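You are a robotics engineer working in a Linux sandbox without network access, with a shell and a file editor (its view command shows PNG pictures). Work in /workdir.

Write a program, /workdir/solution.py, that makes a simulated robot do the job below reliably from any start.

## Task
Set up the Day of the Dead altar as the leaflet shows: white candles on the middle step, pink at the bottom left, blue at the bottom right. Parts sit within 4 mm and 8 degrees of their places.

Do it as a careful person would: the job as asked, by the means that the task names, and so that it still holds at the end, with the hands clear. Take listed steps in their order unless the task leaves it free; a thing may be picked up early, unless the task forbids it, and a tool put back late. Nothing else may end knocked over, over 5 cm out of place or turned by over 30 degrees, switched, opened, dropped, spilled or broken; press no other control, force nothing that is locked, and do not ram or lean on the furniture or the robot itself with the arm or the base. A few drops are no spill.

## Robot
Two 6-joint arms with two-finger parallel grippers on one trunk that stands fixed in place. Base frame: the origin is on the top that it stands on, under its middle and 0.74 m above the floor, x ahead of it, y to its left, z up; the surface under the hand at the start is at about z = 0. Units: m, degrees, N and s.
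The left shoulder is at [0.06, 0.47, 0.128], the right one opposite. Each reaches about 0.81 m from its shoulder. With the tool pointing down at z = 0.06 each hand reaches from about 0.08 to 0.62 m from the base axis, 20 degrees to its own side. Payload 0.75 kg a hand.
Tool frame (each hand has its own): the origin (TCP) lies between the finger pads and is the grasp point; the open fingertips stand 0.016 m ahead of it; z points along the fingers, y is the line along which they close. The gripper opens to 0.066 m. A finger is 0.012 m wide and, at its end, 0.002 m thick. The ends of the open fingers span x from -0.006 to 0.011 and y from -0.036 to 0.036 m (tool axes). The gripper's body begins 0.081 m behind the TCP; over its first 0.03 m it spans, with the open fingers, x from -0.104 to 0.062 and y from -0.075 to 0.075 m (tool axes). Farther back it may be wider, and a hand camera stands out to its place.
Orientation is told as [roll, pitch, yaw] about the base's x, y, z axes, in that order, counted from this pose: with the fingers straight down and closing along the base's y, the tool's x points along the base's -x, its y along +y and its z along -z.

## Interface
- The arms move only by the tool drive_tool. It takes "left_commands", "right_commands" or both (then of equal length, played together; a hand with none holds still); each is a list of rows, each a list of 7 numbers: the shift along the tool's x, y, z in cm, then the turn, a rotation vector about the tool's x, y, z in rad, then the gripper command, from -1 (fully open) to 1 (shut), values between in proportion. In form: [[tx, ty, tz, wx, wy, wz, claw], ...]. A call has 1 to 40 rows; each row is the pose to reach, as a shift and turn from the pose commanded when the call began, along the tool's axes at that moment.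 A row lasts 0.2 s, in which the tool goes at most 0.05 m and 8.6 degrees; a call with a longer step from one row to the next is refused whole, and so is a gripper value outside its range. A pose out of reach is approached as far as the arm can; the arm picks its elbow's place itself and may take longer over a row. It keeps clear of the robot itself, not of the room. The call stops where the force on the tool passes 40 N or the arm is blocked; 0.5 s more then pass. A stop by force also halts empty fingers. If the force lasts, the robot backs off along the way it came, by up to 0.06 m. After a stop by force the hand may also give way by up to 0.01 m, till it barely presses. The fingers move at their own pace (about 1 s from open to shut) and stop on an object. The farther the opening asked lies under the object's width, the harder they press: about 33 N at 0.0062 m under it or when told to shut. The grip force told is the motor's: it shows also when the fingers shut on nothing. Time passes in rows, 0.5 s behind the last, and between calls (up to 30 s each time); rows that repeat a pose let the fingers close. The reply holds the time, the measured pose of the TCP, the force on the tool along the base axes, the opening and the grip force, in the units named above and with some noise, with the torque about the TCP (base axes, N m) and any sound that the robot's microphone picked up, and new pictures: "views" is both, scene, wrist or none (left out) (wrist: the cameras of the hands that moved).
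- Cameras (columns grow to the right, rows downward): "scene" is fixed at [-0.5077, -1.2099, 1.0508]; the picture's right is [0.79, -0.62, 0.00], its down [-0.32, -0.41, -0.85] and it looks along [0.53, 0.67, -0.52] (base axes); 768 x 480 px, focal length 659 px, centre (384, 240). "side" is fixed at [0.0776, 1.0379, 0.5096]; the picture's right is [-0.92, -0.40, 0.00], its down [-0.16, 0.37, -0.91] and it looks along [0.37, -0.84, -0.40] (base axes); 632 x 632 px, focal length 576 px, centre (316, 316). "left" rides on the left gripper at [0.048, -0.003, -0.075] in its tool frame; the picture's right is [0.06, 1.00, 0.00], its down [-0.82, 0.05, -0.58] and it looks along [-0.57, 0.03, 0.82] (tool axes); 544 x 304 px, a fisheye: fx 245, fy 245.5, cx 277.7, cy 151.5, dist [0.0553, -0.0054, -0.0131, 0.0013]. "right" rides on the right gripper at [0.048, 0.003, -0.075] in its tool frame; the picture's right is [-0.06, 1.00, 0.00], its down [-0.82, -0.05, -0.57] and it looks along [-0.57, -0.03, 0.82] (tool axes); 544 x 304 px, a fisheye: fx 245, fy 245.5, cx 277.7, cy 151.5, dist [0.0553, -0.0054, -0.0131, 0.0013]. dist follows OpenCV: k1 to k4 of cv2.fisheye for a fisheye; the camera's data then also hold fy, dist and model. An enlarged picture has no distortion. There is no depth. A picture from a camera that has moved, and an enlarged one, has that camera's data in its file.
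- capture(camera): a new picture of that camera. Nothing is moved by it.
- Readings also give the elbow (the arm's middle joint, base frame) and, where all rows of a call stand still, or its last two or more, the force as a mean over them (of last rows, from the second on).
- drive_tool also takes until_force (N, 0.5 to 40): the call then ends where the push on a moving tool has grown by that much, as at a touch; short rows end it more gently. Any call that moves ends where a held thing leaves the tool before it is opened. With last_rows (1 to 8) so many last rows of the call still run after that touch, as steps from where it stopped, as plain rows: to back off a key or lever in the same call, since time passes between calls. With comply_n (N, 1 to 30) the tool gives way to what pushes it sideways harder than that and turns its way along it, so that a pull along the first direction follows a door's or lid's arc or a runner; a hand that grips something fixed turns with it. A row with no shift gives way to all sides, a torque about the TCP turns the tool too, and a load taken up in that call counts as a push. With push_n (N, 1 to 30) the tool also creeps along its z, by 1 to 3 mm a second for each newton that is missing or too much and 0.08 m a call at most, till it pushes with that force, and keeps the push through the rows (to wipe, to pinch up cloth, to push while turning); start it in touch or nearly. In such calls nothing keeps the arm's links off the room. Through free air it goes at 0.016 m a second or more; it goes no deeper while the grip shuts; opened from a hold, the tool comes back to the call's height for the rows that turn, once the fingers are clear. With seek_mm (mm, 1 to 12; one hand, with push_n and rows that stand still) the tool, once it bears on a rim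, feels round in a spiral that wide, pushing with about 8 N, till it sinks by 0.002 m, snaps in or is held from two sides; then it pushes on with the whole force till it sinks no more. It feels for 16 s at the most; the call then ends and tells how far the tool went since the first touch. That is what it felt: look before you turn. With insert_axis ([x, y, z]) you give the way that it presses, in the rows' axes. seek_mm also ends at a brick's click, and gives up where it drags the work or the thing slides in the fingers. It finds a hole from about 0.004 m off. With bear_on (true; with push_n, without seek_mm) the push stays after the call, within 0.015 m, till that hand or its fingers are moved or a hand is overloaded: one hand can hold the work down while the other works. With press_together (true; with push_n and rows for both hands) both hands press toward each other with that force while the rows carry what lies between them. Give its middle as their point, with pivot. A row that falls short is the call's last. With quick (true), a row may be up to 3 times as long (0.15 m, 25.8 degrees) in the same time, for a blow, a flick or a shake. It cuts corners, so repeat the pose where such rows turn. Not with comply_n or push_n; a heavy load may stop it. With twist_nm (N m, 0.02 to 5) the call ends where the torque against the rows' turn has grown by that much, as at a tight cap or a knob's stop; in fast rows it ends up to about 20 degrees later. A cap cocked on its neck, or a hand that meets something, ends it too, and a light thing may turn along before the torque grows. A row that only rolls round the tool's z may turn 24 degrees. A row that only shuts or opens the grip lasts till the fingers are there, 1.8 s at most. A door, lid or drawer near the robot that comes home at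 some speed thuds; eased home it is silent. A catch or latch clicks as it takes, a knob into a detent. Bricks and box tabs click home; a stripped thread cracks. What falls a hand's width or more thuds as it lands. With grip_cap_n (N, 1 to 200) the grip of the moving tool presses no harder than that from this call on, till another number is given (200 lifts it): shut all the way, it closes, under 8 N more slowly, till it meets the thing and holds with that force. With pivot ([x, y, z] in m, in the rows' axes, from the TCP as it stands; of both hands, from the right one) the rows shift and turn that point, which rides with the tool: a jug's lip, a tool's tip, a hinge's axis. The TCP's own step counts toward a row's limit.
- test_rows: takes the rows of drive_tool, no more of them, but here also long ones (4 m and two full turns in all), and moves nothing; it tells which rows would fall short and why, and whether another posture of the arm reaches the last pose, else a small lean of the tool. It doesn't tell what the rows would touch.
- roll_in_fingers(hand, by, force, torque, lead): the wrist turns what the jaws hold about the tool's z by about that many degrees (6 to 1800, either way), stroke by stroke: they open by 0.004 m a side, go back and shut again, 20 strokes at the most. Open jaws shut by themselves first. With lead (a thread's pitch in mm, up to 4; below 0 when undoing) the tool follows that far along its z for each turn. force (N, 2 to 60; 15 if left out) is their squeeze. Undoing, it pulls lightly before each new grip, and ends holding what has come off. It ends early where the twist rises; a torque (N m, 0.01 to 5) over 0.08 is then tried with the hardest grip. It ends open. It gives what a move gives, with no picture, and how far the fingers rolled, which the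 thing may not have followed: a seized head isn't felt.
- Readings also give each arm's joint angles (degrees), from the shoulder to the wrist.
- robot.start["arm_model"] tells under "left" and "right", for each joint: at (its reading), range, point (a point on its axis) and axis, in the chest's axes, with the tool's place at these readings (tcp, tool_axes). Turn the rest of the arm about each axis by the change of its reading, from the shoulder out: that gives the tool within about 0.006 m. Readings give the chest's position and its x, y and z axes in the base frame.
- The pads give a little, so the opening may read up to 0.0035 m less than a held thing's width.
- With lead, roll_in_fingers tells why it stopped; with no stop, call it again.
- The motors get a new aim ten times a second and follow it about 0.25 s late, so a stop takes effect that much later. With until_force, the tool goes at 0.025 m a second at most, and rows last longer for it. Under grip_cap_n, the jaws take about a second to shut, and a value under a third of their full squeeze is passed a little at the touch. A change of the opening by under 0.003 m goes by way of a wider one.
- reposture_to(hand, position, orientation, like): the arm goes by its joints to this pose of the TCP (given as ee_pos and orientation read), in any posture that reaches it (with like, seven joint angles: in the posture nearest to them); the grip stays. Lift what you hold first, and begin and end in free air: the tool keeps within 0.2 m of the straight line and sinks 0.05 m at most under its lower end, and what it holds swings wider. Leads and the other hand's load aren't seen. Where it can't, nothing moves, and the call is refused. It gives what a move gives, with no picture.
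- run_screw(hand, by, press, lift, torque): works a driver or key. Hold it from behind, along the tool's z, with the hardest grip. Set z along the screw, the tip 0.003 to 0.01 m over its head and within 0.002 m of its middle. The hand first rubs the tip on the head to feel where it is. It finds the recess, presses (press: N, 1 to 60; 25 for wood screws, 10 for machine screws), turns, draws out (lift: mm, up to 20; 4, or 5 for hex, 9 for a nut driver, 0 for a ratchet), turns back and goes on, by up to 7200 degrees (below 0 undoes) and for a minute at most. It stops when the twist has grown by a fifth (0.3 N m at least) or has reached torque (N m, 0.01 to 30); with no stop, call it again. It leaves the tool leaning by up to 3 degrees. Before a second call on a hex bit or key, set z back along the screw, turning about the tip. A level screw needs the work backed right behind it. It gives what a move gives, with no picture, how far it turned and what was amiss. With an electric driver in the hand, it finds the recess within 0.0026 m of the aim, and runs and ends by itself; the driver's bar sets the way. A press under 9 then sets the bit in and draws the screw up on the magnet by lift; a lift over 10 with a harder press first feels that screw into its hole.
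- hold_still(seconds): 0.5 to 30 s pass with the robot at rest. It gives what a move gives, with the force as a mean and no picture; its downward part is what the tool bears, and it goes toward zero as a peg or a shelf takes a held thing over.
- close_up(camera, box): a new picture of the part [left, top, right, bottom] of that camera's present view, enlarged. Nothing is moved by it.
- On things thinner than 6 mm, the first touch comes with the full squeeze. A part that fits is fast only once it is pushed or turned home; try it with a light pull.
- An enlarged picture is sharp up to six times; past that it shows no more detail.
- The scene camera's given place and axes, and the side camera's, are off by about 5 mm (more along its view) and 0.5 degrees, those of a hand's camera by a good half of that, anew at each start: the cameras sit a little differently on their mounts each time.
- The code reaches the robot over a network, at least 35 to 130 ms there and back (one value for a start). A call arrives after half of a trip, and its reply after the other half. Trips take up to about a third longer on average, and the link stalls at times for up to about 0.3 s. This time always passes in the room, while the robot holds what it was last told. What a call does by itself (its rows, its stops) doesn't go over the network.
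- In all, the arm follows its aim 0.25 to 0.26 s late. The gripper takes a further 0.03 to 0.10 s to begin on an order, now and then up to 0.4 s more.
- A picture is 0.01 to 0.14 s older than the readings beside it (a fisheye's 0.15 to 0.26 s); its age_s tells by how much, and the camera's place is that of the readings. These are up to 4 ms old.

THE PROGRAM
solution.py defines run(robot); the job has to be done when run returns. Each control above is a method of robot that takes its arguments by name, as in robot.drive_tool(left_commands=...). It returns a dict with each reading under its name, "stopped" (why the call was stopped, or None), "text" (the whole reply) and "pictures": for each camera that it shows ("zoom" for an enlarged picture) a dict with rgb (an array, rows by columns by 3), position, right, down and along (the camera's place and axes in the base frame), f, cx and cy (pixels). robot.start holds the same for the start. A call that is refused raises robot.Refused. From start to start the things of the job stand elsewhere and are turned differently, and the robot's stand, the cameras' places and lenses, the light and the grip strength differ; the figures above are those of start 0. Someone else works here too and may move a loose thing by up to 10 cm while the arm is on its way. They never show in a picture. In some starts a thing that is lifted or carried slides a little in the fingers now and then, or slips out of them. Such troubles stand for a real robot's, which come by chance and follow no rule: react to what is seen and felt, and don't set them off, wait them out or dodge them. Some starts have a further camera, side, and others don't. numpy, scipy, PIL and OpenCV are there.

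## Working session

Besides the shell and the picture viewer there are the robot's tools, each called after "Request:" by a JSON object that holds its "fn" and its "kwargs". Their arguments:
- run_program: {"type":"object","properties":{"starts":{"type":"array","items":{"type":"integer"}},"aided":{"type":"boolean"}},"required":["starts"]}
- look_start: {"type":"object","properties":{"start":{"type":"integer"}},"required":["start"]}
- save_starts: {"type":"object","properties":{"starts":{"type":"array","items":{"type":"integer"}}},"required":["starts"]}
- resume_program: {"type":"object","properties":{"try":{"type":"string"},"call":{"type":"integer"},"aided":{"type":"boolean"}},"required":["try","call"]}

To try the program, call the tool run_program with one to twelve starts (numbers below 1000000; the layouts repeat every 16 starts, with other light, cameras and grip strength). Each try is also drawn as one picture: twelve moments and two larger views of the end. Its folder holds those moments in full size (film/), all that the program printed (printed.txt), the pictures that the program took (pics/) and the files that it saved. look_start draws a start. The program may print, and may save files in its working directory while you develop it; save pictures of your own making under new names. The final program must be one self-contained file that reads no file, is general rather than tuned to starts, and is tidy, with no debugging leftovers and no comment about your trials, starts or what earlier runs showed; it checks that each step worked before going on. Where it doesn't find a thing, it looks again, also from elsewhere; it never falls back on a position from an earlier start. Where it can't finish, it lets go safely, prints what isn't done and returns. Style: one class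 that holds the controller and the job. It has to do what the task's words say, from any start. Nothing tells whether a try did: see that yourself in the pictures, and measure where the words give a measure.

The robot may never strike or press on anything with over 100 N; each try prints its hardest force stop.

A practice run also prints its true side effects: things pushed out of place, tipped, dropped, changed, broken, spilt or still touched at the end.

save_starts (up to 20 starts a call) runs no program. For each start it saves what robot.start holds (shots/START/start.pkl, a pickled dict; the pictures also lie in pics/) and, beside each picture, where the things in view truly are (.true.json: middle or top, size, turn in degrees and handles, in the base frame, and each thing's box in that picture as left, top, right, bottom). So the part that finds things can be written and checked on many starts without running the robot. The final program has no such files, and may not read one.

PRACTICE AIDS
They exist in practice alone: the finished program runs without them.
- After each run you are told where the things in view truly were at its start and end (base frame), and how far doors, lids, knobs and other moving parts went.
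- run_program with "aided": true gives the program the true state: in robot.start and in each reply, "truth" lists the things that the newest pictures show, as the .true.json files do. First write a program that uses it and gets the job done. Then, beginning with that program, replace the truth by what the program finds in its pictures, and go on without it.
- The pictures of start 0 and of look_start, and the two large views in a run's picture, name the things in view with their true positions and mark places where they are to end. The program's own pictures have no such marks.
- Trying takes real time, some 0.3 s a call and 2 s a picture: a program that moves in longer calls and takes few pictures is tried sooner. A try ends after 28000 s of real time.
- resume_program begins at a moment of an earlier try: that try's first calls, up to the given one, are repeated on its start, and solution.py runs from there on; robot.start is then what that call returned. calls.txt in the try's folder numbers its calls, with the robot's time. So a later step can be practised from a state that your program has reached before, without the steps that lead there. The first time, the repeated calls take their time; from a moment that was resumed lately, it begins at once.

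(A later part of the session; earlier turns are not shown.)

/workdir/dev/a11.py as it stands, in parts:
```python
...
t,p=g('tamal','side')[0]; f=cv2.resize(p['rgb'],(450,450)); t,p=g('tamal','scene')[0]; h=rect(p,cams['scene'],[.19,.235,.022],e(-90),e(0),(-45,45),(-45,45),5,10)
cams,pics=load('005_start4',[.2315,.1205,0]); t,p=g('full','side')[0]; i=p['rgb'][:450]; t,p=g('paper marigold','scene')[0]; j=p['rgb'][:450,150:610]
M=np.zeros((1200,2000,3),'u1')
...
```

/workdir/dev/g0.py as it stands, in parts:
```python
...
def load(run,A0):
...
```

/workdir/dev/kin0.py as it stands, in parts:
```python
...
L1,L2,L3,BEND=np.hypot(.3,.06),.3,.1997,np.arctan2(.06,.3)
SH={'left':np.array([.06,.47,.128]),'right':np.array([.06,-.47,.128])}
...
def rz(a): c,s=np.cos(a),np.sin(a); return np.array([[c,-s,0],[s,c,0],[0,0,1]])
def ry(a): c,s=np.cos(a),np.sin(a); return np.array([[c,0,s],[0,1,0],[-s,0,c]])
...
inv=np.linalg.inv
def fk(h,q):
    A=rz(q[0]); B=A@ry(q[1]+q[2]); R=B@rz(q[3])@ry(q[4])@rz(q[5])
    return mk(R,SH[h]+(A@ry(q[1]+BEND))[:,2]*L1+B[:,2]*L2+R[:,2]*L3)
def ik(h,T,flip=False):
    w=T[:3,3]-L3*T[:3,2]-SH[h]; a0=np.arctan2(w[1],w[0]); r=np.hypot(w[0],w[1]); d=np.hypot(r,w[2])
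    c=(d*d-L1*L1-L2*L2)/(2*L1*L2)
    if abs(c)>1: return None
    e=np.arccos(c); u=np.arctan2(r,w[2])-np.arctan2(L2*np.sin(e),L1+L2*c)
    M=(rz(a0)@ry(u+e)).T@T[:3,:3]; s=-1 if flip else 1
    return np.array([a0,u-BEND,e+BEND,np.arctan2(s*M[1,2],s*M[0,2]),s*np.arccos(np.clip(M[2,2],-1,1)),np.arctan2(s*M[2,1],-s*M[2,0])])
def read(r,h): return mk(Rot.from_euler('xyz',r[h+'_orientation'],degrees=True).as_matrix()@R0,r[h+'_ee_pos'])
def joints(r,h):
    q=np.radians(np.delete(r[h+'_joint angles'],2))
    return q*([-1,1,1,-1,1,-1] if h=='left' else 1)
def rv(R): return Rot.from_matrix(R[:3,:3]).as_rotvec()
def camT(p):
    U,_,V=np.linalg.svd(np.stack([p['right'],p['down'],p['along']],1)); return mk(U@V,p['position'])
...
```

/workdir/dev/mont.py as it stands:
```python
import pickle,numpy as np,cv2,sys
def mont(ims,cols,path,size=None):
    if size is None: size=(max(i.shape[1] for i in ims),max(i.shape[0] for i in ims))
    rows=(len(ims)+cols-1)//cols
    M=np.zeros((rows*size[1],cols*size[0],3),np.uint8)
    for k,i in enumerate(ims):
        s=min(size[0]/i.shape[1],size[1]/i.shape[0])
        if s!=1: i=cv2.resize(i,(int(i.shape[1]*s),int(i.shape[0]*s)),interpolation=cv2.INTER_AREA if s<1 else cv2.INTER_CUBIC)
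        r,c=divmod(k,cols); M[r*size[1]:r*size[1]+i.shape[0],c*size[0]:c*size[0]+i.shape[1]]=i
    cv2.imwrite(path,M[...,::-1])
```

View /tmp/a.png

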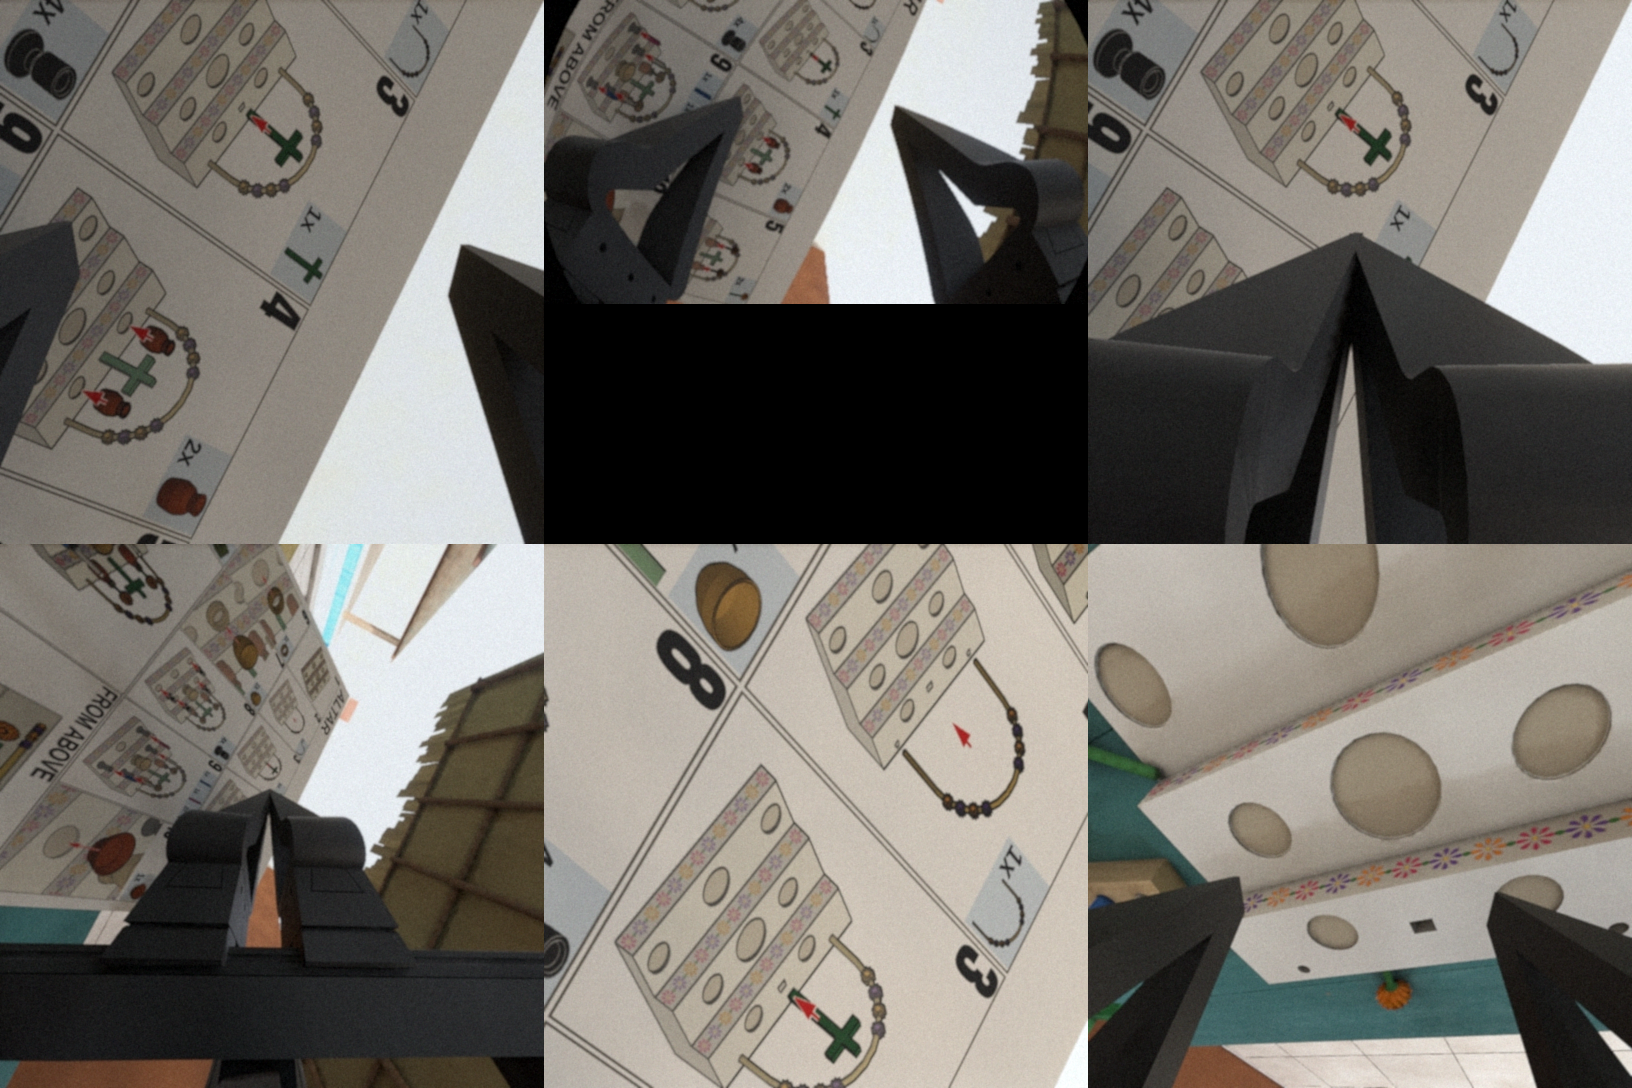

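```bash
cd /workdir/dev && df -h /workdir /tmp | cat; du -sh ../runs; cat a3.py | head -40; echo ------; cat e4.py; head -20 ../runs/007_start9/calls.txt; python - <<'E'
import pickle
L=pickle.load(open('../runs/007_start9/log.pkl','rb'))
for l in L[1:4]: print(l[0],l[2]['text'][:900]); print()
print({k:v for k,v in L[0][2]['pictures']['left'].items() if k!='rgb'})
print(L[0][2].keys())
import glob
seen=set()
for f in glob.glob('../runs/*/log.pkl'):
    for l in pickle.load(open(f,'rb')):
        try: t=l[2]['text'].split('\n')[0][:230]
        except Exception: continue
        k=''.join(c for c in t if not c.isdigit())[:50]
        if k not in seen: seen.add(k); print(l[0],'|',t)
E
```

```text
Filesystem      Size  Used Avail Use% Mounted on
/dev/vda        252G  1.9G   80G   3% /
/dev/vda        252G  1.9G   80G   3% /
367M	../runs
from kin0 import *
from scipy.optimize import least_squares
np.set_printoptions(precision=1,suppress=True,linewidth=200)
L=pickle.load(open('../runs/004_start1/log.pkl','rb'))
P=lambda t:[list(r['pictures'].values())[0] for n,kw,r,m,_ in L[1:] if m['tag']==t and r.get('pictures')]
a,b=P('altar')
N='BL BR TL TR ML MR FL aL aR cross vL vR mL mC mR bL bC bR'.split()
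A=np.array([(415,87),(852,270),(337,153),(786,353),(254,266),(706,491),(153,396),(458.5,122),(769.5,253.5),(582,210.5),(485.5,179),(668.5,259),(385.5,268.5),(506,326.5),(635,388),(247,368),(416.5,458),(605,557.5)])*.768
B=np.array([(28,491),(418,232),(231,541),(588,264),(458,684),(775,370),(730,843),(130.5,452),(400.5,268),(342,366.5),(280.5,428.5),(432,318.5),(431,573.5),(531,484),(617,405.5),(626,760.5),(752,611),(855.5,488)])*.632
def pts(s):
    x0,y0,w,d1,d2,d3,h1,h2,h3,ax,ay,cx,vx,vy,mx,my,mc,bx,by,bc=s
    return np.array([(d3,w,h3),(d3,-w,h3),(d2,w,h3),(d2,-w,h3),(d1,w,h2),(d1,-w,h2),(0,w,h1),(ax,ay,h3),(ax,-ay,h3),(cx,0,h3),(vx,vy,h3),(vx,-vy,h3),(mx,my,h2),(mc,0,h2),(mx,-my,h2),(bx,by,h1),(bc,0,h1),(bx,-by,h1)])+[x0,y0,0]
def pr(p,d,X):
    T=camT(p)@mk(Rot.from_rotvec(d[3:]).as_matrix(),d[:3]); c=(X-T[:3,3])@T[:3,:3]; return c[:,:2]/c[:,2:]*p['f']+[p['cx'],p['cy']]
sg=np.tile([.005]*3+[.009]*3,2)
f=lambda x:np.r_[(pr(a,x[20:26],pts(x[:20]))-A).ravel()/.4,(pr(b,x[26:],pts(x[:20]))-B).ravel()/.4,x[20:]/sg]
r=least_squares(f,np.r_[.14,.03,.17,.1,.2,.28,.03,.06,.09,.26,.12,.24,.23,.07,.15,.09,.15,.05,.13,.05,np.zeros(12)],x_scale=.01)
print(dict(zip('x0,y0,w,d1,d2,d3,h1,h2,h3,ax,ay,cx,vx,vy,mx,my,mc,bx,by,bc'.split(','),(r.x[:20]*1000).round(1).tolist())),r.x[20:]*1000,np.std(r.fun))
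------
def run(robot):
    e=Exp(robot); t0=time.time()
    def both(qs,tag):
        kw={}
        for h in SH:
            I=inv(e.cmd[h]); m=np.array([-1,1,1,-1,1,-1]) if h=='left' else 1
            kw[h+'_commands']=[[*map(float,(I@fk(h,q*m))[:3,3]*100),*map(float,rv(I@fk(h,q*m))),-1] for q in qs]; e.cmd[h]=fk(h,qs[-1]*m)
        e.call('drive_tool',tag,**kw)
    try:
        for h in SH:
            T=fk(h,np.radians([0,-20,85,0,110,0])); e.cmd[h]=T
            e.call('reposture_to','rep',hand=h,position=T[:3,3].tolist(),orientation=Rot.from_matrix(T[:3,:3]@R0).as_euler('xyz',degrees=True).tolist())
        rng=np.random.default_rng(1); b=np.radians([.25,.85,.6,.45,.35,.35])
        q=np.radians([42,10,72,10,85,0])
        for h in SH: e.go(h,fk(h,(q-[0,.3,0,0,0,0])*([-1,1,1,-1,1,-1] if h=='left' else 1)),'go'); e.go(h,fk(h,q*([-1,1,1,-1,1,-1] if h=='left' else 1)),'go')
        alt=lambda a,n:list(np.linspace(a,0,n)*(-1)**np.arange(n))
        W=dict(none=[0],d2=alt(2,8),d15=alt(1.5,14),d1=alt(1,10),slow=list(np.repeat(alt(1.5,7),2)),one=[3,3,2,1,0],oneslow=[3]+list(np.linspace(3,0,9)),step=[2.5,2.5,0,0],hold=[0]*30)
        for name,w in W.items():
            for k in range(12):
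                d=b*rng.uniform(-.5,.5,6); both([q+d+b*x for x in w],name)
        for a in (.3,-.3,.5,-.5,.7,-.7,.9,-.9,1.2,-1.2):
            for n in (1,3,8):
                both([q+b*x for x in W['d15']],'zero'); both([q+b*a]*n+[q],('pulse',a,n))
    finally: e.save()
    print('t',t0,time.time())
1 1.1 s reposture_to
2 2.4 s reposture_to
3 4.8 s drive_tool
4 6.3 s drive_tool
5 8.7 s drive_tool
6 10.1 s drive_tool
7 10.9 s drive_tool
8 11.8 s drive_tool
9 12.6 s drive_tool
10 13.4 s drive_tool
11 14.2 s drive_tool
12 15.0 s drive_tool
13 15.8 s drive_tool
14 16.6 s drive_tool
15 17.4 s drive_tool
16 18.3 s drive_tool
17 19.1 s drive_tool
18 19.9 s drive_tool
19 22.1 s drive_tool
20 24.3 s drive_tool
reposture_to time: 1.1
left_ee_pos: [0.3062, 0.4698, 0.3505]
left_orientation: [0.0, -3.7, 0.0]
left_wrist_force: [-0.4, -0.8, -2.9]
left_wrist_torque: [0.0, -0.1, 0.04]
left_width: 0.066
left_grasp_force: 0.0
left_joint angles: [0.1, -19.2, 0.0, 85.8, 0.0, 109.6, 0.0]
left_elbow: [0.0181, 0.4701, 0.4311]
right_ee_pos: [0.3733, -0.3504, 0.2522]
right_orientation: [-0.2, 0.6, 0.1]
right_wrist_force: [2.4, 1.4, 2.5]
right_wrist_torque: [-0.02, 0.16, -0.02]
right_width: 0.066
right_grasp_force: 0.1
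right_joint angles: [20.9, -4.0, 0.0, 90.1, 0.1, 94.6, 20.7]
right_elbow: [0.096, -0.456, 0.431]
chest position: [0.0001, -0.0001, 0.1278]
chest axes: [[1.0, 0.0, 0.0], [0.0, 1.0, 0.0], [0.0, 0.0, 1.0]]

reposture_to time: 2.4
left_ee_pos: [0.3058, 0.4698, 0.3508]
left_orientation: [0.0, -3.7, 0.0]
left_wrist_force: [2.3, -0.4, -2.8]
left_wrist_torque: [0.01, -0.14, -0.01]
left_width: 0.066
left_grasp_force: 0.0
left_joint angles: [0.1, -19.2, 0.0, 85.7, 0.0, 109.8, 0.0]
left_elbow: [0.0181, 0.4701, 0.4311]
right_ee_pos: [0.3063, -0.4693, 0.3508]
right_orientation: [0.0, -3.7, -0.1]
right_wrist_force: [0.7, 0.7, -2.7]
right_wrist_torque: [0.04, -0.15, 0.03]
right_width: 0.066
right_grasp_force: 0.1
right_joint angles: [0.2, -19.1, 0.0, 85.7, 0.0, 109.8, 0.2]
right_elbow: [0.0178, -0.4699, 0.4311]
chest position: [0.0001, -0.0001, 0.1278]
chest axes: [[1.0, -0.0001, 0.0], [0.0001, 1.0, 0.0], [0.0, 0.0, 1.0]]

drive_tool time: 4.8
left_ee_pos: [0.3286, 0.1854, 0.3833]
left_orientation: [-10.1, -28.5, -41.0]
left_wrist_force: [-3.1, 3.0, -3.3]
left_wrist_torque: [0.13, 0.06, 0.01]
left_width: 0.066
left_grasp_force: 0.1
left_joint angles: [41.7, -7.1, 0.0, 72.9, 9.8, 85.7, -0.2]
left_elbow: [0.0759, 0.4549, 0.433]
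right_ee_pos: [0.3058, -0.4692, 0.3514]
right_orientation: [0.0, -3.7, -0.1]
right_wrist_force: [1.1, 0.4, -1.4]
right_wrist_torque: [0.06, -0.13, -0.01]
right_width: 0.066
right_grasp_force: 0.1
right_joint angles: [0.2, -19.1, 0.0, 85.6, 0.0, 109.9, 0.2]
right_elbow: [0.0178, -0.4699, 0.4311]
left joints allow a turn about the tool's z of: [170.0, -170.0]
chest position: [0.0001, -0.0001, 0.1278]
chest axes: [[1.0, 0.0, 0.0], [0.0, 1.0, 0.0], [0.0, 0.0, 1.0]]

{'position': array([0.3494, 0.4665, 0.323 ]), 'right': array([-0.0609,  0.9981,  0.0027]), 'down': array([0.825 , 0.0488, 0.563 ]), 'along': array([ 0.5618,  0.0366, -0.8264]), 'f': 245.0, 'cx': 277.7, 'cy': 151.5, 'fy': 245.5, 'dist': array([ 0.0553, -0.0054, -0.0131,  0.0013]), 'model': 'fisheye', 'age_s': 0.208}
dict_keys(['stopped', 'text', 'time', 'left_ee_pos', 'left_orientation', 'left_wrist_force', 'left_wrist_torque', 'left_width', 'left_grasp_force', 'left_joint angles', 'left_elbow', 'right_ee_pos', 'right_orientation', 'right_wrist_force', 'right_wrist_torque', 'right_width', 'right_grasp_force', 'right_joint angles', 'right_elbow', 'chest position', 'chest axes', 'truth', 'pictures', 'arm_model'])
start | time: 0.0
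close_up | 2.65 times; it has an f, cx and cy of its own
capture | taken
```

```bash
cd /workdir/dev && grep -l -i "flex\|lever" a*.py; cat a6.py | head -40; python - <<'E'
import pickle,numpy as np
from kin0 import *
np.set_printoptions(precision=1,suppress=True,linewidth=200)
for i in range(0,16,2):
    s=pickle.load(open(f'../shots/{i}/start.pkl','rb'))
    for h in SH:
        p=s['pictures'][h]; M=inv(read(s,h))@camT(p)
        print(i,h,M[:3,3]*1000,np.degrees(rv(M)),p['f'],p['cx'],p['cy'],p['rgb'].shape,np.array(s[h+'_ee_pos'])*1000, s['pictures']['scene' if h=='left' else 'side']['rgb'].shape,s['pictures']['scene' if h=='left' else 'side'].get('dist'))
E
```

```text
a6.py
from v0 import *
O=pickle.load(open('/tmp/fit2.pkl','rb'))
for h in SH:
    V=[o for o in O if o['cam']==h and o['tag']=='view']
    Ms=[inv(read(o['r'],h))@camT(o['p']) for o in V]; M=mk(Rot.from_matrix([m[:3,:3] for m in Ms]).mean().as_matrix(),np.mean([m[:3,3] for m in Ms],0))
    print(h,'mount',M[:3,3]*1000,np.degrees(rv(M)),np.std([m[:3,3]*1000 for m in Ms],0),np.std([np.degrees(rv(inv(M)@m)) for m in Ms],0))
    Q=np.array([ik(h,camT(o['p'])@inv(M)) for o in V]); QC=np.array([ik(h,o['cmd'][h]) for o in V]); QJ=np.array([joints(o['r'],h) for o in V])
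    print('joint read',np.degrees(Q-QJ).mean(0),np.degrees(Q-QJ).std(0))
    def feat(q):
        u=np.sin(q[1]+BEND); f=np.sin(q[1]+q[2]); A=rz(q[0]); B=A@ry(q[1]+q[2]); z=fk(h,q)[:3,2]; m=np.cross(z,[0,0,-1])
        t=m@A[:,1]
        return np.array([0,(u+.6*f+.15*t),(f+.25*t),m@B[:,2],m@(B@rz(q[3]))[:,1],0])
    F=np.array([feat(q) for q in Q])
    def model(x,k):
        q=Q[k]+x[:6]+x[15:21]*F[k]+x[21:27]*(Q[k]-Q.mean(0))+x[33:39]*(Q[k]-QC[k]-(Q-QC).mean(0))*50
        T=fk(h,q); A=rz(q[0]); T[:3,3]+=(A@ry(q[1]+BEND))[:,2]*x[39]+(A@ry(q[1]+q[2]))[:,2]*x[40]+T[:3,2]*x[41]
        S=mk(np.eye(3),SH[h]); T=S@tw(x[27:33])@inv(S)@T
        T[:3,:3]=Rot.from_rotvec(x[42:45]).as_matrix()@T[:3,:3]
        return inv(mk(rz(x[14]),[.1278+x[12],.0224+x[13],0]))@T@M@tw(x[6:12])
    def err(x):
        D=[inv(o['T'])@model(x,k) for k,o in enumerate(V)]; return np.array([np.r_[d[:3,3],rv(d)] for d in D])
    W=[np.linalg.cholesky(inv(inv(o['H'])+np.diag([1e-4]*3+[5e-4]*3)**2)).T for o in V]
    for name,use in dict(offs=[],flex=[(15,21)],gain=[(21,27)],base=[(27,33)],world=[(42,45)],flexbase=[(15,21),(27,33)],flexgain=[(15,27)],flexback=[(15,21),(33,39)],flexlen=[(15,21),(39,42)],flexworld=[(15,21),(42,45)],all=[(15,45)]).items():
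        sg=np.r_[[.1]*6,[.003]*3,[.005]*3,.01,.01,.0001,[1e-7]*30]
        for a,b in use: sg[a:b]=.03
        r=least_squares(lambda y:np.r_[np.concatenate([w@e for w,e in zip(W,err(y*sg))]),y],np.zeros(45)); x=r.x*sg; E=err(x)
        print(name,round(r.cost),E[:,:3].std(0)*1000,np.degrees(E[:,3:].std(0)),'off',np.degrees(x[:6]),[(np.degrees(x[a:b]) if a!=39 else x[a:b]*1000) for a,b in use],'m',x[6:9]*1000,'A',x[12:14]*1000)
0 left [ 47.4  -2.9 -75.8] [-28.  -26.4  83.7] 245.0 277.7 151.5 (304, 544, 3) [300.3 470.1 313.8] (480, 768, 3) None
0 right [ 47.8   2.  -75.9] [-26.8 -28.5  90.3] 245.0 277.7 151.5 (304, 544, 3) [ 339.1 -382.7  318.1] (632, 632, 3) None
2 left [ 47.6  -2.8 -75.7] [-28.1 -26.4  83.7] 245.0 277.7 151.5 (304, 544, 3) [396.3 469.7 246. ] (480, 768, 3) None
2 right [ 47.5   4.  -75.3] [-26.8 -28.5  90.2] 245.0 277.7 151.5 (304, 544, 3) [ 417.1 -399.6  252.3] (632, 632, 3) None
4 left [ 47.5  -2.9 -75.8] [-28.  -26.4  83.6] 245.0 277.7 151.5 (304, 544, 3) [300.8 469.9 324.7] (480, 768, 3) None
4 right [ 47.4   3.6 -75.7] [-26.8 -28.5  90.2] 245.0 277.7 151.5 (304, 544, 3) [ 277.3 -313.1  345.8] (632, 632, 3) None
6 left [ 47.6  -2.7 -75.7] [-28.2 -26.4  83.7] 245.0 277.7 151.5 (304, 544, 3) [286.   34.6 249.9] (480, 768, 3) None
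6 right [ 46.6   3.8 -74.9] [-26.9 -28.5  90.2] 245.0 277.7 151.5 (304, 544, 3) [ 384.1 -327.7  251.4] (632, 632, 3) None
8 left [ 48.2  -2.6 -75.8] [-28.  -26.5  83.5] 245.0 277.7 151.5 (304, 544, 3) [396.4 469.2 246.4] (480, 768, 3) None
8 right [ 48.1   3.7 -75.8] [-26.9 -28.6  90.1] 245.0 277.7 151.5 (304, 544, 3) [ 327.  -354.6  252.1] (632, 632, 3) None
10 left [ 46.1  -3.  -73.8] [-28.  -26.4  83.5] 245.0 277.7 151.5 (304, 544, 3) [300.7 469.8 324.9] (480, 768, 3) None
10 right [ 48.6   2.7 -75.6] [-26.8 -28.5  90.2] 245.0 277.7 151.5 (304, 544, 3) [ 283.  -308.6  338.2] (632, 632, 3) None
12 left [ 47.6  -3.  -75.9] [-28.1 -26.4  83.7] 245.0 277.7 151.5 (304, 544, 3) [397.2 469.3 297.4] (480, 768, 3) None
12 right [ 46.7   2.4 -75.8] [-26.9 -28.5  90.2] 245.0 277.7 151.5 (304, 544, 3) [ 351.1 -370.7  302.8] (632, 632, 3) None
14 left [ 47.7  -3.  -76.1] [-28.1 -26.3  83.6] 245.0 277.7 151.5 (304, 544, 3) [397.  469.3 290.9] (480, 768, 3) None
14 right [ 48.7   2.4 -75.8] [-26.9 -28.5  90.2] 245.0 277.7 151.5 (304, 544, 3) [ 322.5 -401.9  295.6] (632, 632, 3) None
```

```bash
cd /workdir/dev && python - <<'E'
import pickle,numpy as np
from kin0 import *
np.set_printoptions(precision=3,suppress=True,linewidth=200)
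for run in ['004_start1','005_start4']:
  L=pickle.load(open(f'../runs/{run}/log.pkl','rb'))
  Ms={h:[] for h in SH}
  for n,kw,r,m,_ in L[1:]:
    if 'left_ee_pos' in r: last=r
    if r.get('pictures') and kw.get('camera') in SH:
        h=kw['camera']; M=inv(read(last,h))@camT(list(r['pictures'].values())[0]); Ms[h].append(np.r_[M[:3,3]*1000,rv(M)*1000])
  for h in SH: print(h,np.median(Ms[h],0),np.std(Ms[h],0))
print(last['left_ee_pos'],last['left_orientation'],last['left_width'])
L=pickle.load(open(f'../runs/004_start1/log.pkl','rb'))
for h in SH:
    X=[];Y=[];prev=None
    for n,kw,r,m,_ in L[1:]:
        if n=='drive_tool' and h+'_commands' in kw:
            c=ik(h,m['cmd'][h]); 
            if prev is not None and m['tag']=='view':
                q=ik(h,read(r,h)); d=c-prev
                u=np.sin(q[1]+BEND); f=np.sin(q[1]+q[2]); A=rz(q[0]); B=A@ry(q[1]+q[2]); z=fk(h,q)[:3,2]; mm=np.cross(z,[0,0,-1])
                X.append((np.sign(d),abs(d)>.05,[1,u,f,mm@A[:,1],mm@B[:,2],mm@(B@rz(q[3]))[:,1]])); Y.append(np.degrees(q-c))
            prev=c
    Y=np.array(Y)
    for j,cols in enumerate([[0],[1,2,3],[2,3],[4],[5],[0]]):
        ok=np.array([x[1][j] for x in X]); A=np.array([[x[0][j]]+[x[2][c] for c in cols] for x in X])[ok]; w=np.linalg.lstsq(A,Y[ok,j],rcond=None)[0]; print(h,j,w,(Y[ok,j]-A@w).std().round(3))
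E
ls /tmp/fit2.pkl && python a6.py | cut -c1-250 | grep -E "^(left|right|offs|flex |base |flexbase|all)"
```

```text
left [  47.568   -2.828  -75.715 -490.233 -461.499 1460.628] [0.142 0.169 0.169 1.149 0.892 0.58 ]
right [  47.871    3.306  -75.6   -469.087 -499.108 1574.311] [0.464 0.404 0.22  1.348 1.044 0.652]
left [  47.231   -2.403  -75.148 -489.776 -461.726 1459.989] [0.083 0.167 0.108 0.329 0.874 0.375]
right [  47.035    3.243  -75.91  -468.439 -498.332 1573.725] [0.023 0.035 0.028 0.193 0.687 0.239]
[0.25, 0.384, 0.5286] [168.6, -78.3, -108.3] 0.0
left 0 [-0.139 -0.132] 0.167
left 1 [-0.642  0.78   0.517  0.233] 0.277
left 2 [-0.499  0.821 -0.302] 0.352
left 3 [-0.239  0.567] 0.173
left 4 [-0.301 -0.72 ] 0.259
left 5 [-0.321 -0.127] 0.189
right 0 [-0.083  0.01 ] 0.115
right 1 [-0.636  0.609  0.47  -0.009] 0.194
right 2 [-0.484  0.443  0.189] 0.329
right 3 [-0.172  0.086] 0.135
right 4 [-0.234 -0.118] 0.189
right 5 [-0.267  0.025] 0.199
/tmp/fit2.pkl
left mount [ 47.58  -2.87 -75.7 ] [-28.08 -26.45  83.69] [0.14 0.19 0.19] [0.05 0.05 0.04]
offs 75 [0.59 0.57 0.38] [0.1  0.1  0.05] off [-1.2   0.3  -0.02  4.28 -1.61  1.47] [] m [ 2.39  1.02 -3.83] A [8.24 0.81]
flex 69 [0.56 0.56 0.39] [0.1  0.1  0.07] off [-1.2   0.32  0.25  4.29 -1.64  1.46] [array([-0.  , -0.  , -0.2 , -0.09, -0.14, -0.  ])] m [ 2.4   1.27 -4.23] A [8.25 0.93]
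base 37 [0.37 0.39 0.3 ] [0.07 0.05 0.04] off [-1.14 -0.11  0.16  4.14 -1.72  1.39] [array([-0.39, -0.03,  0.09,  0.44, -0.09, -0.1 ])] m [ 2.42  0.41 -3.13] A [0.75 0.06]
flexbase 35 [0.37 0.38 0.29] [0.07 0.05 0.04] off [-1.13 -0.02  0.43  4.14 -1.72  1.39] [array([-0.  , -0.04, -0.29, -0.02,  0.03,  0.  ]), array([-0.39, -0.02,  0.09,  0.43, -0.1 , -0.1 ])] m [ 2.41  0.44 -3.21] A [0.75 0.04]
all 22 [0.35 0.35 0.25] [0.06 0.05 0.04] off [-1.23 -0.11  0.25  4.22 -1.73  1.5 ] [array([ 0.  ,  0.06, -0.02,  0.02, -0.1 ,  0.  , -0.05, -0.04, -0.07, -0.03, -0.07, -0.01, -0.35, -0.03,  0.07,  0.28, -0.23, -0.11, -0.03, -0.03, -0.04, -0.08,  0.02
right mount [ 47.69   3.07 -75.63] [-26.87 -28.58  90.21] [0.46 0.41 0.21] [0.06 0.06 0.05]
offs 46 [0.5  0.41 0.29] [0.07 0.09 0.05] off [ 0.86  0.07  0.02 -2.72  0.3  -0.02] [] m [ 0.94 -0.36  3.32] A [ 0.41 -4.67]
flex 42 [0.48 0.42 0.28] [0.07 0.09 0.05] off [ 0.86  0.11  0.18 -2.71  0.31 -0.03] [array([ 0.  , -0.03, -0.15,  0.01, -0.03, -0.  ])] m [ 0.95 -0.31  3.26] A [ 0.41 -4.7 ]
base 31 [0.34 0.41 0.28] [0.06 0.05 0.04] off [ 0.79 -0.24  0.11 -2.67  0.25 -0.01] [array([-0.01,  0.24,  0.06, -0.32,  0.09,  0.07])] m [ 0.94 -0.72  3.63] A [ 0.02 -0.46]
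flexbase 28 [0.33 0.42 0.27] [0.06 0.06 0.03] off [ 0.78 -0.24  0.13 -2.67  0.3  -0.02] [array([ 0.  , -0.04, -0.06, -0.07, -0.12, -0.  ]), array([-0.01,  0.24,  0.04, -0.39,  0.12,  0.07])] m [ 0.93 -0.44  3.15] A [ 0.02 -0.47]
all 23 [0.32 0.42 0.24] [0.06 0.05 0.03] off [ 0.78 -0.03 -0.02 -2.69  0.3  -0.05] [array([-0.  , -0.24,  0.1 ,  0.03, -0.27,  0.  , -0.02,  0.08, -0.09,  0.08, -0.11,  0.01, -0.01,  0.24,  0.03, -0.39,  0.09,  0.07,  0.01,  0.01,  0.01, -0.  ,  0.03
```

```bash
cd /workdir/dev && python - <<'E'
import pickle,numpy as np
from kin0 import *
np.set_printoptions(precision=3,suppress=True,linewidth=200)
L=pickle.load(open(f'../runs/004_start1/log.pkl','rb'))
D={h:[] for h in SH}
for n,kw,r,m,_ in L[1:]:
    if 'left_ee_pos' in r: last=r
    if r.get('pictures') and kw.get('camera') in SH and m['tag']=='view':
        h=kw['camera']; D[h].append((read(last,h),camT(list(r['pictures'].values())[0])))
for h in SH:
    A=np.vstack([np.c_[T[:3,:3],np.eye(3)] for T,C in D[h]]); b=np.concatenate([C[:3,3]-T[:3,3] for T,C in D[h]])*1000
    w=np.linalg.lstsq(A,b,rcond=None)[0]; print(h,w,(b-A@w).std())
# creep between the drive reply and the settle reply
for h in SH:
    d=[(read(b[2],h)-read(a[2],h))[:3,3]*1000 for a,b in zip(L[1:],L[2:]) if a[3]['tag']=='view' and b[3]['tag']=='settle' and h+'_commands' in a[1]]
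    print(np.abs(d).mean(0),np.abs(d).max(0))
E
```

```text
left [ 47.582  -2.857 -75.188  -0.066   0.034   0.533] 0.14791478989552975
right [ 47.603   2.819 -75.417  -0.659   0.06    0.176] 0.15587578121709644
[0.273 0.37  0.3  ] [1.1 1.6 1.1]
[0.227 0.25  0.293] [0.8 1.  1.4]
```

```bash
mkdir -p /workdir/dev/src && cd /workdir/dev/src && cat > p1_geometry.py <<'E'
"""Sets up the Day of the Dead altar with two arms. Lengths are in millimetres."""
from types import SimpleNamespace as Record

import cv2
import numpy as np
from numpy.linalg import inv, norm
from scipy.optimize import least_squares
from scipy.sparse.csgraph import dijkstra
from scipy.spatial import ConvexHull, cKDTree
from scipy.spatial.transform import Rotation

# ------------------------------------------------------------------ poses

DEG = np.pi / 180
DOWN = np.diag([-1., 1, -1, 1])
UP = np.array([0., 0, 1])


def shift(x=0., y=0., z=0.):
    """Translations as 4 x 4 matrices."""
    offset = np.stack(np.broadcast_arrays(x, y, z), -1)
    pose = np.tile(np.eye(4), offset.shape[:-1] + (1, 1))
    pose[..., :3, 3] = offset
    return pose


def turn(axis, angle):
    """Rotations about the axis "x", "y" or "z" as 4 x 4 matrices."""
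    i, j = {"x": (1, 2), "y": (2, 0), "z": (0, 1)}[axis]
    pose = np.tile(np.eye(4), np.shape(angle) + (1, 1))
    pose[..., i, i] = pose[..., j, j] = np.cos(angle)
    pose[..., j, i] = np.sin(angle)
    pose[..., i, j] = -pose[..., j, i]
    return pose


def twist(step):
    """Poses from shifts and rotation vectors."""
    pose = shift(*step.T[:3])
    pose[..., :3, :3] = Rotation.from_rotvec(step[..., 3:]).as_matrix()
    return pose


def untwist(pose):
    """Shifts and rotation vectors from poses."""
    return np.hstack([pose[..., :3, 3], Rotation.from_matrix(pose[..., :3, :3]).as_rotvec()])


def apply(pose, points):
    """Points carried by a pose, or by each of many poses."""
    offset = pose[..., None, :3, 3] if np.ndim(points) > 1 else pose[..., :3, 3]
    return points @ np.swapaxes(pose[..., :3, :3], -1, -2) + offset


def unit(vectors):
    return vectors / (norm(vectors, axis=-1, keepdims=True) + 1e-12)


def dot(a, b):
    return np.einsum("...i,...i", a, b)


def combos(*axes):
    """Every combination of the given values, as one flat array per axis."""
    return [values.ravel() for values in np.meshgrid(*axes, indexing="ij")]


def around(count):
    return np.arange(count) * 2 * np.pi / count


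# ------------------------------------------------------------------ shapes

def solid(points, colour, hollow=False):
    """A convex piece with its face planes, samples of its edges and points on its skin."""
    points = np.asarray(points, float)
    hull = ConvexHull(points)
    normals, corners = hull.equations[:, :3], points[hull.simplices]
    centre = (points.min(0) + points.max(0)) / 2
    radius = norm(points - centre, axis=1).max()
    face, slot = np.nonzero((hull.neighbors > np.arange(len(normals))[:, None])
                            & (dot(normals[:, None], normals[hull.neighbors]) < .99999))
    start, end = corners[face, (slot + 1) % 3], corners[face, (slot + 2) % 3]
    counts = np.ceil(norm(end - start, axis=1) / np.clip(radius / 25, 2.5, 8)).astype(int)
    edges = np.stack([start, (end - start) / counts[:, None], normals[face],
                      normals[hull.neighbors[face, slot]]], 1).repeat(counts, 0)
    edges[:, 0] += edges[:, 1] * np.concatenate([np.arange(n) + .5 for n in counts])[:, None]
    area = norm(np.cross(corners[:, 1] - corners[:, 0], corners[:, 2] - corners[:, 0]), axis=1) / 2
    area *= ~(hollow & (normals[:, 2] > .999))
    random = np.random.default_rng(0)
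    drawn = random.choice(len(area), int(area.sum() / np.clip(radius / 8, 5, 25)), p=area / area.sum())
    skin = np.einsum("ij,ijk->ik", random.dirichlet([1, 1, 1], len(drawn)), corners[drawn])
    return Record(planes=np.unique(hull.equations.round(5), axis=0), corners=points[hull.vertices],
                  edges=edges, skin=skin, centre=centre, radius=radius, colour=colour, volume=hull.volume)


def shape(*pieces):
    """A rigid shape made of convex pieces."""
    corners = np.vstack([piece.corners for piece in pieces])
    centre = (corners.min(0) + corners.max(0)) / 2
    return Record(pieces=pieces, corners=corners, centre=centre, radius=norm(corners - centre, axis=1).max(),
                  centres=np.array([piece.centre for piece in pieces]),
                  radii=np.array([piece.radius for piece in pieces]),
                  edges=np.vstack([piece.edges for piece in pieces]),
                  colours=np.concatenate([[piece.colour] * len(piece.edges) for piece in pieces]),
                  skin=np.vstack([piece.skin for piece in pieces]))


def box(xs, ys, zs):
    return np.stack(combos(xs, ys, zs), 1)


def lathe(*profile, sides=36):
    """The corners of a body turned about z from (radius, height) pairs."""
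    grow = 1 + (np.pi / sides) ** 2 / 4
    return apply(turn("z", around(sides)), np.array([(r * grow, 0, z) for r, z in profile])).reshape(-1, 3)


def ball(centre, radius):
    slopes = np.linspace(-75, 75, 6) * DEG
    return lathe(*zip(radius * np.cos(slopes), radius * np.sin(slopes)), sides=12) + centre


def hoop(radius, half_width, half_height, angles):
    """The corners of each stretch of a tube that is bent about z."""
    section = np.c_[radius + half_width * np.cos(around(12)), np.zeros(12), half_height * np.sin(around(12))]
    sections = apply(turn("z", angles), section)
    return [np.vstack(pair) for pair in zip(sections, sections[1:])]


def beads(start, end, count):
    """A row of spheres, each as x, y, z and radius."""
    return np.linspace(start, end, count)


TABLE, WHITE, BLACK, CLAY, STRAW, WOOD, ORANGE, GREEN, OLIVE, PINK, BLUE, PURPLE = range(12)

STEPS = ((0, 100, 31), (100, 190, 63), (190, 275, 95))  # front, back and height of each step
HALF_WIDTH = 170
SEATS = {  # x, y and z on the altar, radius and depth of the seat on the left or in the middle
    "arch": (260, 120, 95, 5.6, 24), "cross": (230, 0, 95, 7.5, 24), "vase": (222, 70, 95, 20.3, 3),
    "ring": (145, 0, 63, 33.5, 3), "middle": (145, 95, 63, 22.5, 3), "bottom": (50, 135, 31, 22.5, 3),
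    "plate": (50, 0, 31, 28.4, 3)}
BOW = shift(z=96) @ turn("z", 90 * DEG) @ turn("x", 90 * DEG)
SHEET = turn("y", 30 * DEG)
SHAPES = {
    "altar": shape(*[solid(box((front, back), (-HALF_WIDTH, HALF_WIDTH), (0, top)), WHITE)
                     for front, back, top in STEPS]),
    "block": shape(solid(box((-60, 60), (-100, 100), (0, 32)), WOOD)),
    "rack": shape(solid(box((-25, 25), (-140, 140), (0, 40)), WOOD)),
    "leaflet": shape(solid(apply(SHEET, box((0, 3), (-210, 210), (3, 300))), WHITE)),
    "arch": shape(*[solid(lathe((5, 0), (5, 96), sides=16) + (0, y, 0), STRAW) for y in (-120, 120)],
                  *[solid(apply(BOW, stretch), STRAW) for stretch in hoop(120, 5, 5, np.linspace(0, np.pi, 13))],
                  *[solid(ball(apply(BOW @ turn("z", angle * DEG), [120, 0, 0]), 11), ORANGE if angle % 2 else PURPLE)
                    for angle in (15, 30, 45, 60, 120, 135, 150, 165)]),
    "cross": shape(solid(box((-6, 6), (-8, 8), (0, 155)), GREEN), solid(box((-6, 6), (-40, 40), (111, 127)), GREEN)),
    "vase": shape(solid(lathe((18.5, 0), (20.5, 9), (22.5, 24.5), (19, 38), (12, 47)), CLAY),
                  solid(lathe((12, 47), (15, 58)), CLAY)),
    "marigold": shape(solid(lathe((4.5, 0), (4.5, 84), sides=16), GREEN),
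                      solid(lathe((7, 82), (19, 92), (19, 98), (12, 106), (3, 108), sides=16), ORANGE)),
    "ring": shape(*[solid(stretch + (0, 0, 7.5), STRAW)
                    for stretch in hoop(26, 5.7, 7.2, np.linspace(0, 2 * np.pi, 21))]),
    "bowl": shape(solid(lathe((12, 0), (16, 2), (32.5, 16), (38, 30), (39, 42)), STRAW, hollow=True)),
    "candlestick": shape(solid(lathe((21, 0), (21, 4), (10, 12)), BLACK), solid(lathe((10, 12), (10, 18)), BLACK),
                         solid(lathe((10, 18), (14.6, 22), (15.4, 44)), BLACK)),
    **{name: shape(solid(lathe((9, 0), (9, 79), (3, 86), sides=24), colour))
       for name, colour in (("white candle", WHITE), ("pink candle", PINK), ("blue candle", BLUE))},
    "plate": shape(solid(lathe((27, 0), (27, 5)), CLAY), solid(lathe((27, 5), (44, 20)), CLAY, hollow=True)),
    "tamal": shape(solid(np.vstack([box((-16, 16), (-25, 25), (5, 19)), box((-11, 11), (-23, 23), (0, 24))]), OLIVE)),
}

# ------------------------------------------------------------------ the arms

UPPER_ARM, FOREARM, HAND = np.hypot(300, 60), 300, 199.7
BEND = np.arctan2(60, 300)
JOINT_LOW = np.array([-120, -75, 22, -150, 14, -163]) * DEG
JOINT_HIGH = np.array([120, 66, 165, 150, 121, 163]) * DEG
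FRICTION = np.array([.12, .75, .38, .14, .17, .14]) * DEG  # by how much each joint trails its command
OPEN = 66

FINGER_BEADS = np.vstack([beads((2, 1.5, 14.5, 1.5), (1, 4, 4, 3.5), 4), beads((1, 5.5, -1, 4), (0, 15, -35, 9), 5),
                          beads((-3, 1.5, 14.5, 1.5), (-16, 12, -48, 8), 8),
                          beads((8, 1.5, 14.5, 1.5), (22, 12, -48, 8), 8), [(0, 15, -62, 17)]])
LINK_BEADS = (  # spheres that fill the upper arm, the forearm and the hand
    [beads((0, 0, 130, 42), (0, 0, 290, 42), 4)],
    [beads((0, 0, 0, 50), (0, 0, 200, 36), 6), beads((0, 0, 235, 38), (0, 0, 300, 42), 3)],
    [beads((0, -62, -86, 19), (0, 62, -86, 19), 8), beads((-22, -25, -88, 17), (-22, 25, -88, 17), 3),
     beads((22, -25, -88, 17), (22, 25, -88, 17), 3), beads((35, 0, -95, 18), (52, 0, -83, 15), 2),
     beads((-92, 0, -115, 29), (-12, 0, -115, 29), 5), beads((0, 0, -145, 38), (0, 0, -190, 42), 2)])
LINKS = [shape(*[solid(np.vstack([ball(bead[:3], bead[3]) for bead in row[[0, -1]]]), BLACK) for row in rows])
         for rows in LINK_BEADS]
FINGER = np.vstack([box((-3, 7), (0, 2), [16]), box((-8, 11), (1.3, 9), [0]), box((-18, 19), (4, 23), [-30]),
                    box((-24, 30), (5, 26), [-48]), box((-18, 20), (7, 26), [-73])])
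FINGERS = {side: shape(solid(FINGER * (1, side, 1), BLACK)) for side in (1, -1)}
PEDESTAL = shape(solid(lathe((105, -128), (105, -112), sides=12), BLACK),
                 solid(lathe((75, -112), (72, -45), (55, 30), sides=12), BLACK),
                 solid(box((-200, -60), (-65, 65), (-128, -50)), BLACK))
MAST = shape(solid(lathe((45, 0), (45, 50), (25, 80), sides=12), BLACK),
             solid(np.vstack([ball((0, 0, 80), 24), ball((-40, 0, 560), 40)]), BLACK),
             solid(ball((-20, 0, 630), 100), BLACK))


def frames(joints):
    """Poses of the upper arm, the forearm and the tool, seen from the shoulder."""
    waist, shoulder, elbow, roll, wrist, spin = np.moveaxis(joints, -1, 0)
    upper = turn("z", waist) @ turn("y", shoulder)
    fore = upper @ shift(60, 0, 300) @ turn("y", elbow)
    return upper, fore, fore @ shift(z=FOREARM) @ turn("z", roll) @ turn("y", wrist) @ turn("z", spin) @ shift(z=HAND)


def forward(joints):
    return frames(joints)[2]


def inverse(tool):
    """Joint angles for tool poses seen from the shoulder; beyond reach the elbow comes out straight."""
    x, y, z = np.moveaxis(tool[..., :3, 3] - HAND * tool[..., :3, 2], -1, 0)
    bend = np.arccos(np.clip((x * x + y * y + z * z - UPPER_ARM ** 2 - FOREARM ** 2) / (2 * UPPER_ARM * FOREARM), -1, 1))
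    lean = np.arctan2(np.hypot(x, y), z) - np.arctan2(FOREARM * np.sin(bend), UPPER_ARM + FOREARM * np.cos(bend))
    waist = np.arctan2(y, x)
    wrist = turn("y", -lean - bend) @ turn("z", -waist) @ tool
    return np.stack([waist, lean - BEND, bend + BEND, np.arctan2(wrist[..., 1, 2], wrist[..., 0, 2]),
                     np.arccos(np.clip(wrist[..., 2, 2], -1, 1)), np.arctan2(wrist[..., 2, 1], -wrist[..., 2, 0])], -1)


def sag(joints):
    """How far the arm's weight pulls each joint beyond its command."""
    upper, fore = np.sin(joints[..., 1] + BEND), np.sin(joints[..., 1] + joints[..., 2])
    angles = np.zeros_like(joints)
    angles[..., 1], angles[..., 2] = .7 * upper + .55 * fore, .6 * fore
    return angles * DEG


E
cd .. && python - <<'E'
import time; t=time.time()
exec(open('src/p1_geometry.py').read()); print(time.time()-t)
for k,s in list(SHAPES.items())+[('l',l) for l in LINKS]+[('p',PEDESTAL),('m',MAST)]: print(k,len(s.pieces),len(s.edges),len(s.skin),sum(len(p.planes) for p in s.pieces))
q=np.array([[.3,.2,1.5,.4,1.2,-2.]]); print(inverse(forward(q)))
import kin0; print(kin0.fk('left',q[0])[:3,3]*1000-[60,470,128],forward(q[0])[:3,3])
E
python - <<'E'
import pickle,sys; sys.path.insert(0,'/workdir/dev')
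exec(open('/workdir/dev/src/p1_geometry.py').read())
from mont import mont
ims=[]
for i,c in [(0,'scene'),(1,'scene'),(4,'side'),(7,'scene'),(9,'side'),(12,'scene')]:
    s=pickle.load(open(f'/workdir/shots/{i}/start.pkl','rb')); p=s['pictures'][c]; C=shift(*np.array(p['position'])*1000); C[:3,:3]=np.c_[p['right'],p['down'],p['along']]
    T=[(MAST,np.eye(4))]
    for h,sg in(('left',1),('right',-1)):
        B=shift(60,470*sg,128); t=shift(*np.array(s[h+'_ee_pos'])*1000); t[:3,:3]=Rotation.from_euler('xyz',s[h+'_orientation'],degrees=True).as_matrix(); q=inverse(inv(B)@t@DOWN)
        T+=[(PEDESTAL,B)]+[(l,B@f) for l,f in zip(LINKS,frames(q))]+[(FINGERS[g],B@forward(q)@shift(y=33*g)) for g in(1,-1)]
    im=(255*(p['rgb']/255)**.6).astype('u1')
    for sh,P in T:
        for pc in sh.pieces:
            X=apply(inv(C)@P,pc.corners)
            if X[:,2].min()>10: cv2.polylines(im,[cv2.convexHull((X[:,:2]/X[:,2:]*p['f']+[p['cx'],p['cy']]).astype('i4'))],True,(255,0,0))
    ims.append(im)
mont(ims,3,'/tmp/a.png',(640,500))
E
```

```text
0.518510103225708
altar 3 844 15556 18
block 1 304 4654 6
rack 1 260 3030 6
leaflet 1 368 10151 6
arch 22 6364 6074 700
cross 2 416 1870 12
vase 2 1404 1964 184
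marigold 2 1056 1202 84
ring 20 1820 2280 280
bowl 1 1260 1873 146
candlestick 3 1260 1629 186
white candle 1 936 929 50
pink candle 1 936 929 50
blue candle 1 936 929 50
plate 2 792 2397 76
tamal 1 292 1251 14
l 1 960 4124 62
l 2 2172 8268 148
l 6 5353 13199 444
p 3 1456 18810 46
m 3 3326 17899 164
[[ 0.3  0.2  1.5  0.4  1.2 -2. ]]
[423.36136091 206.83139014  64.11642809] [423.36136091 206.83139014  64.11642809]
```

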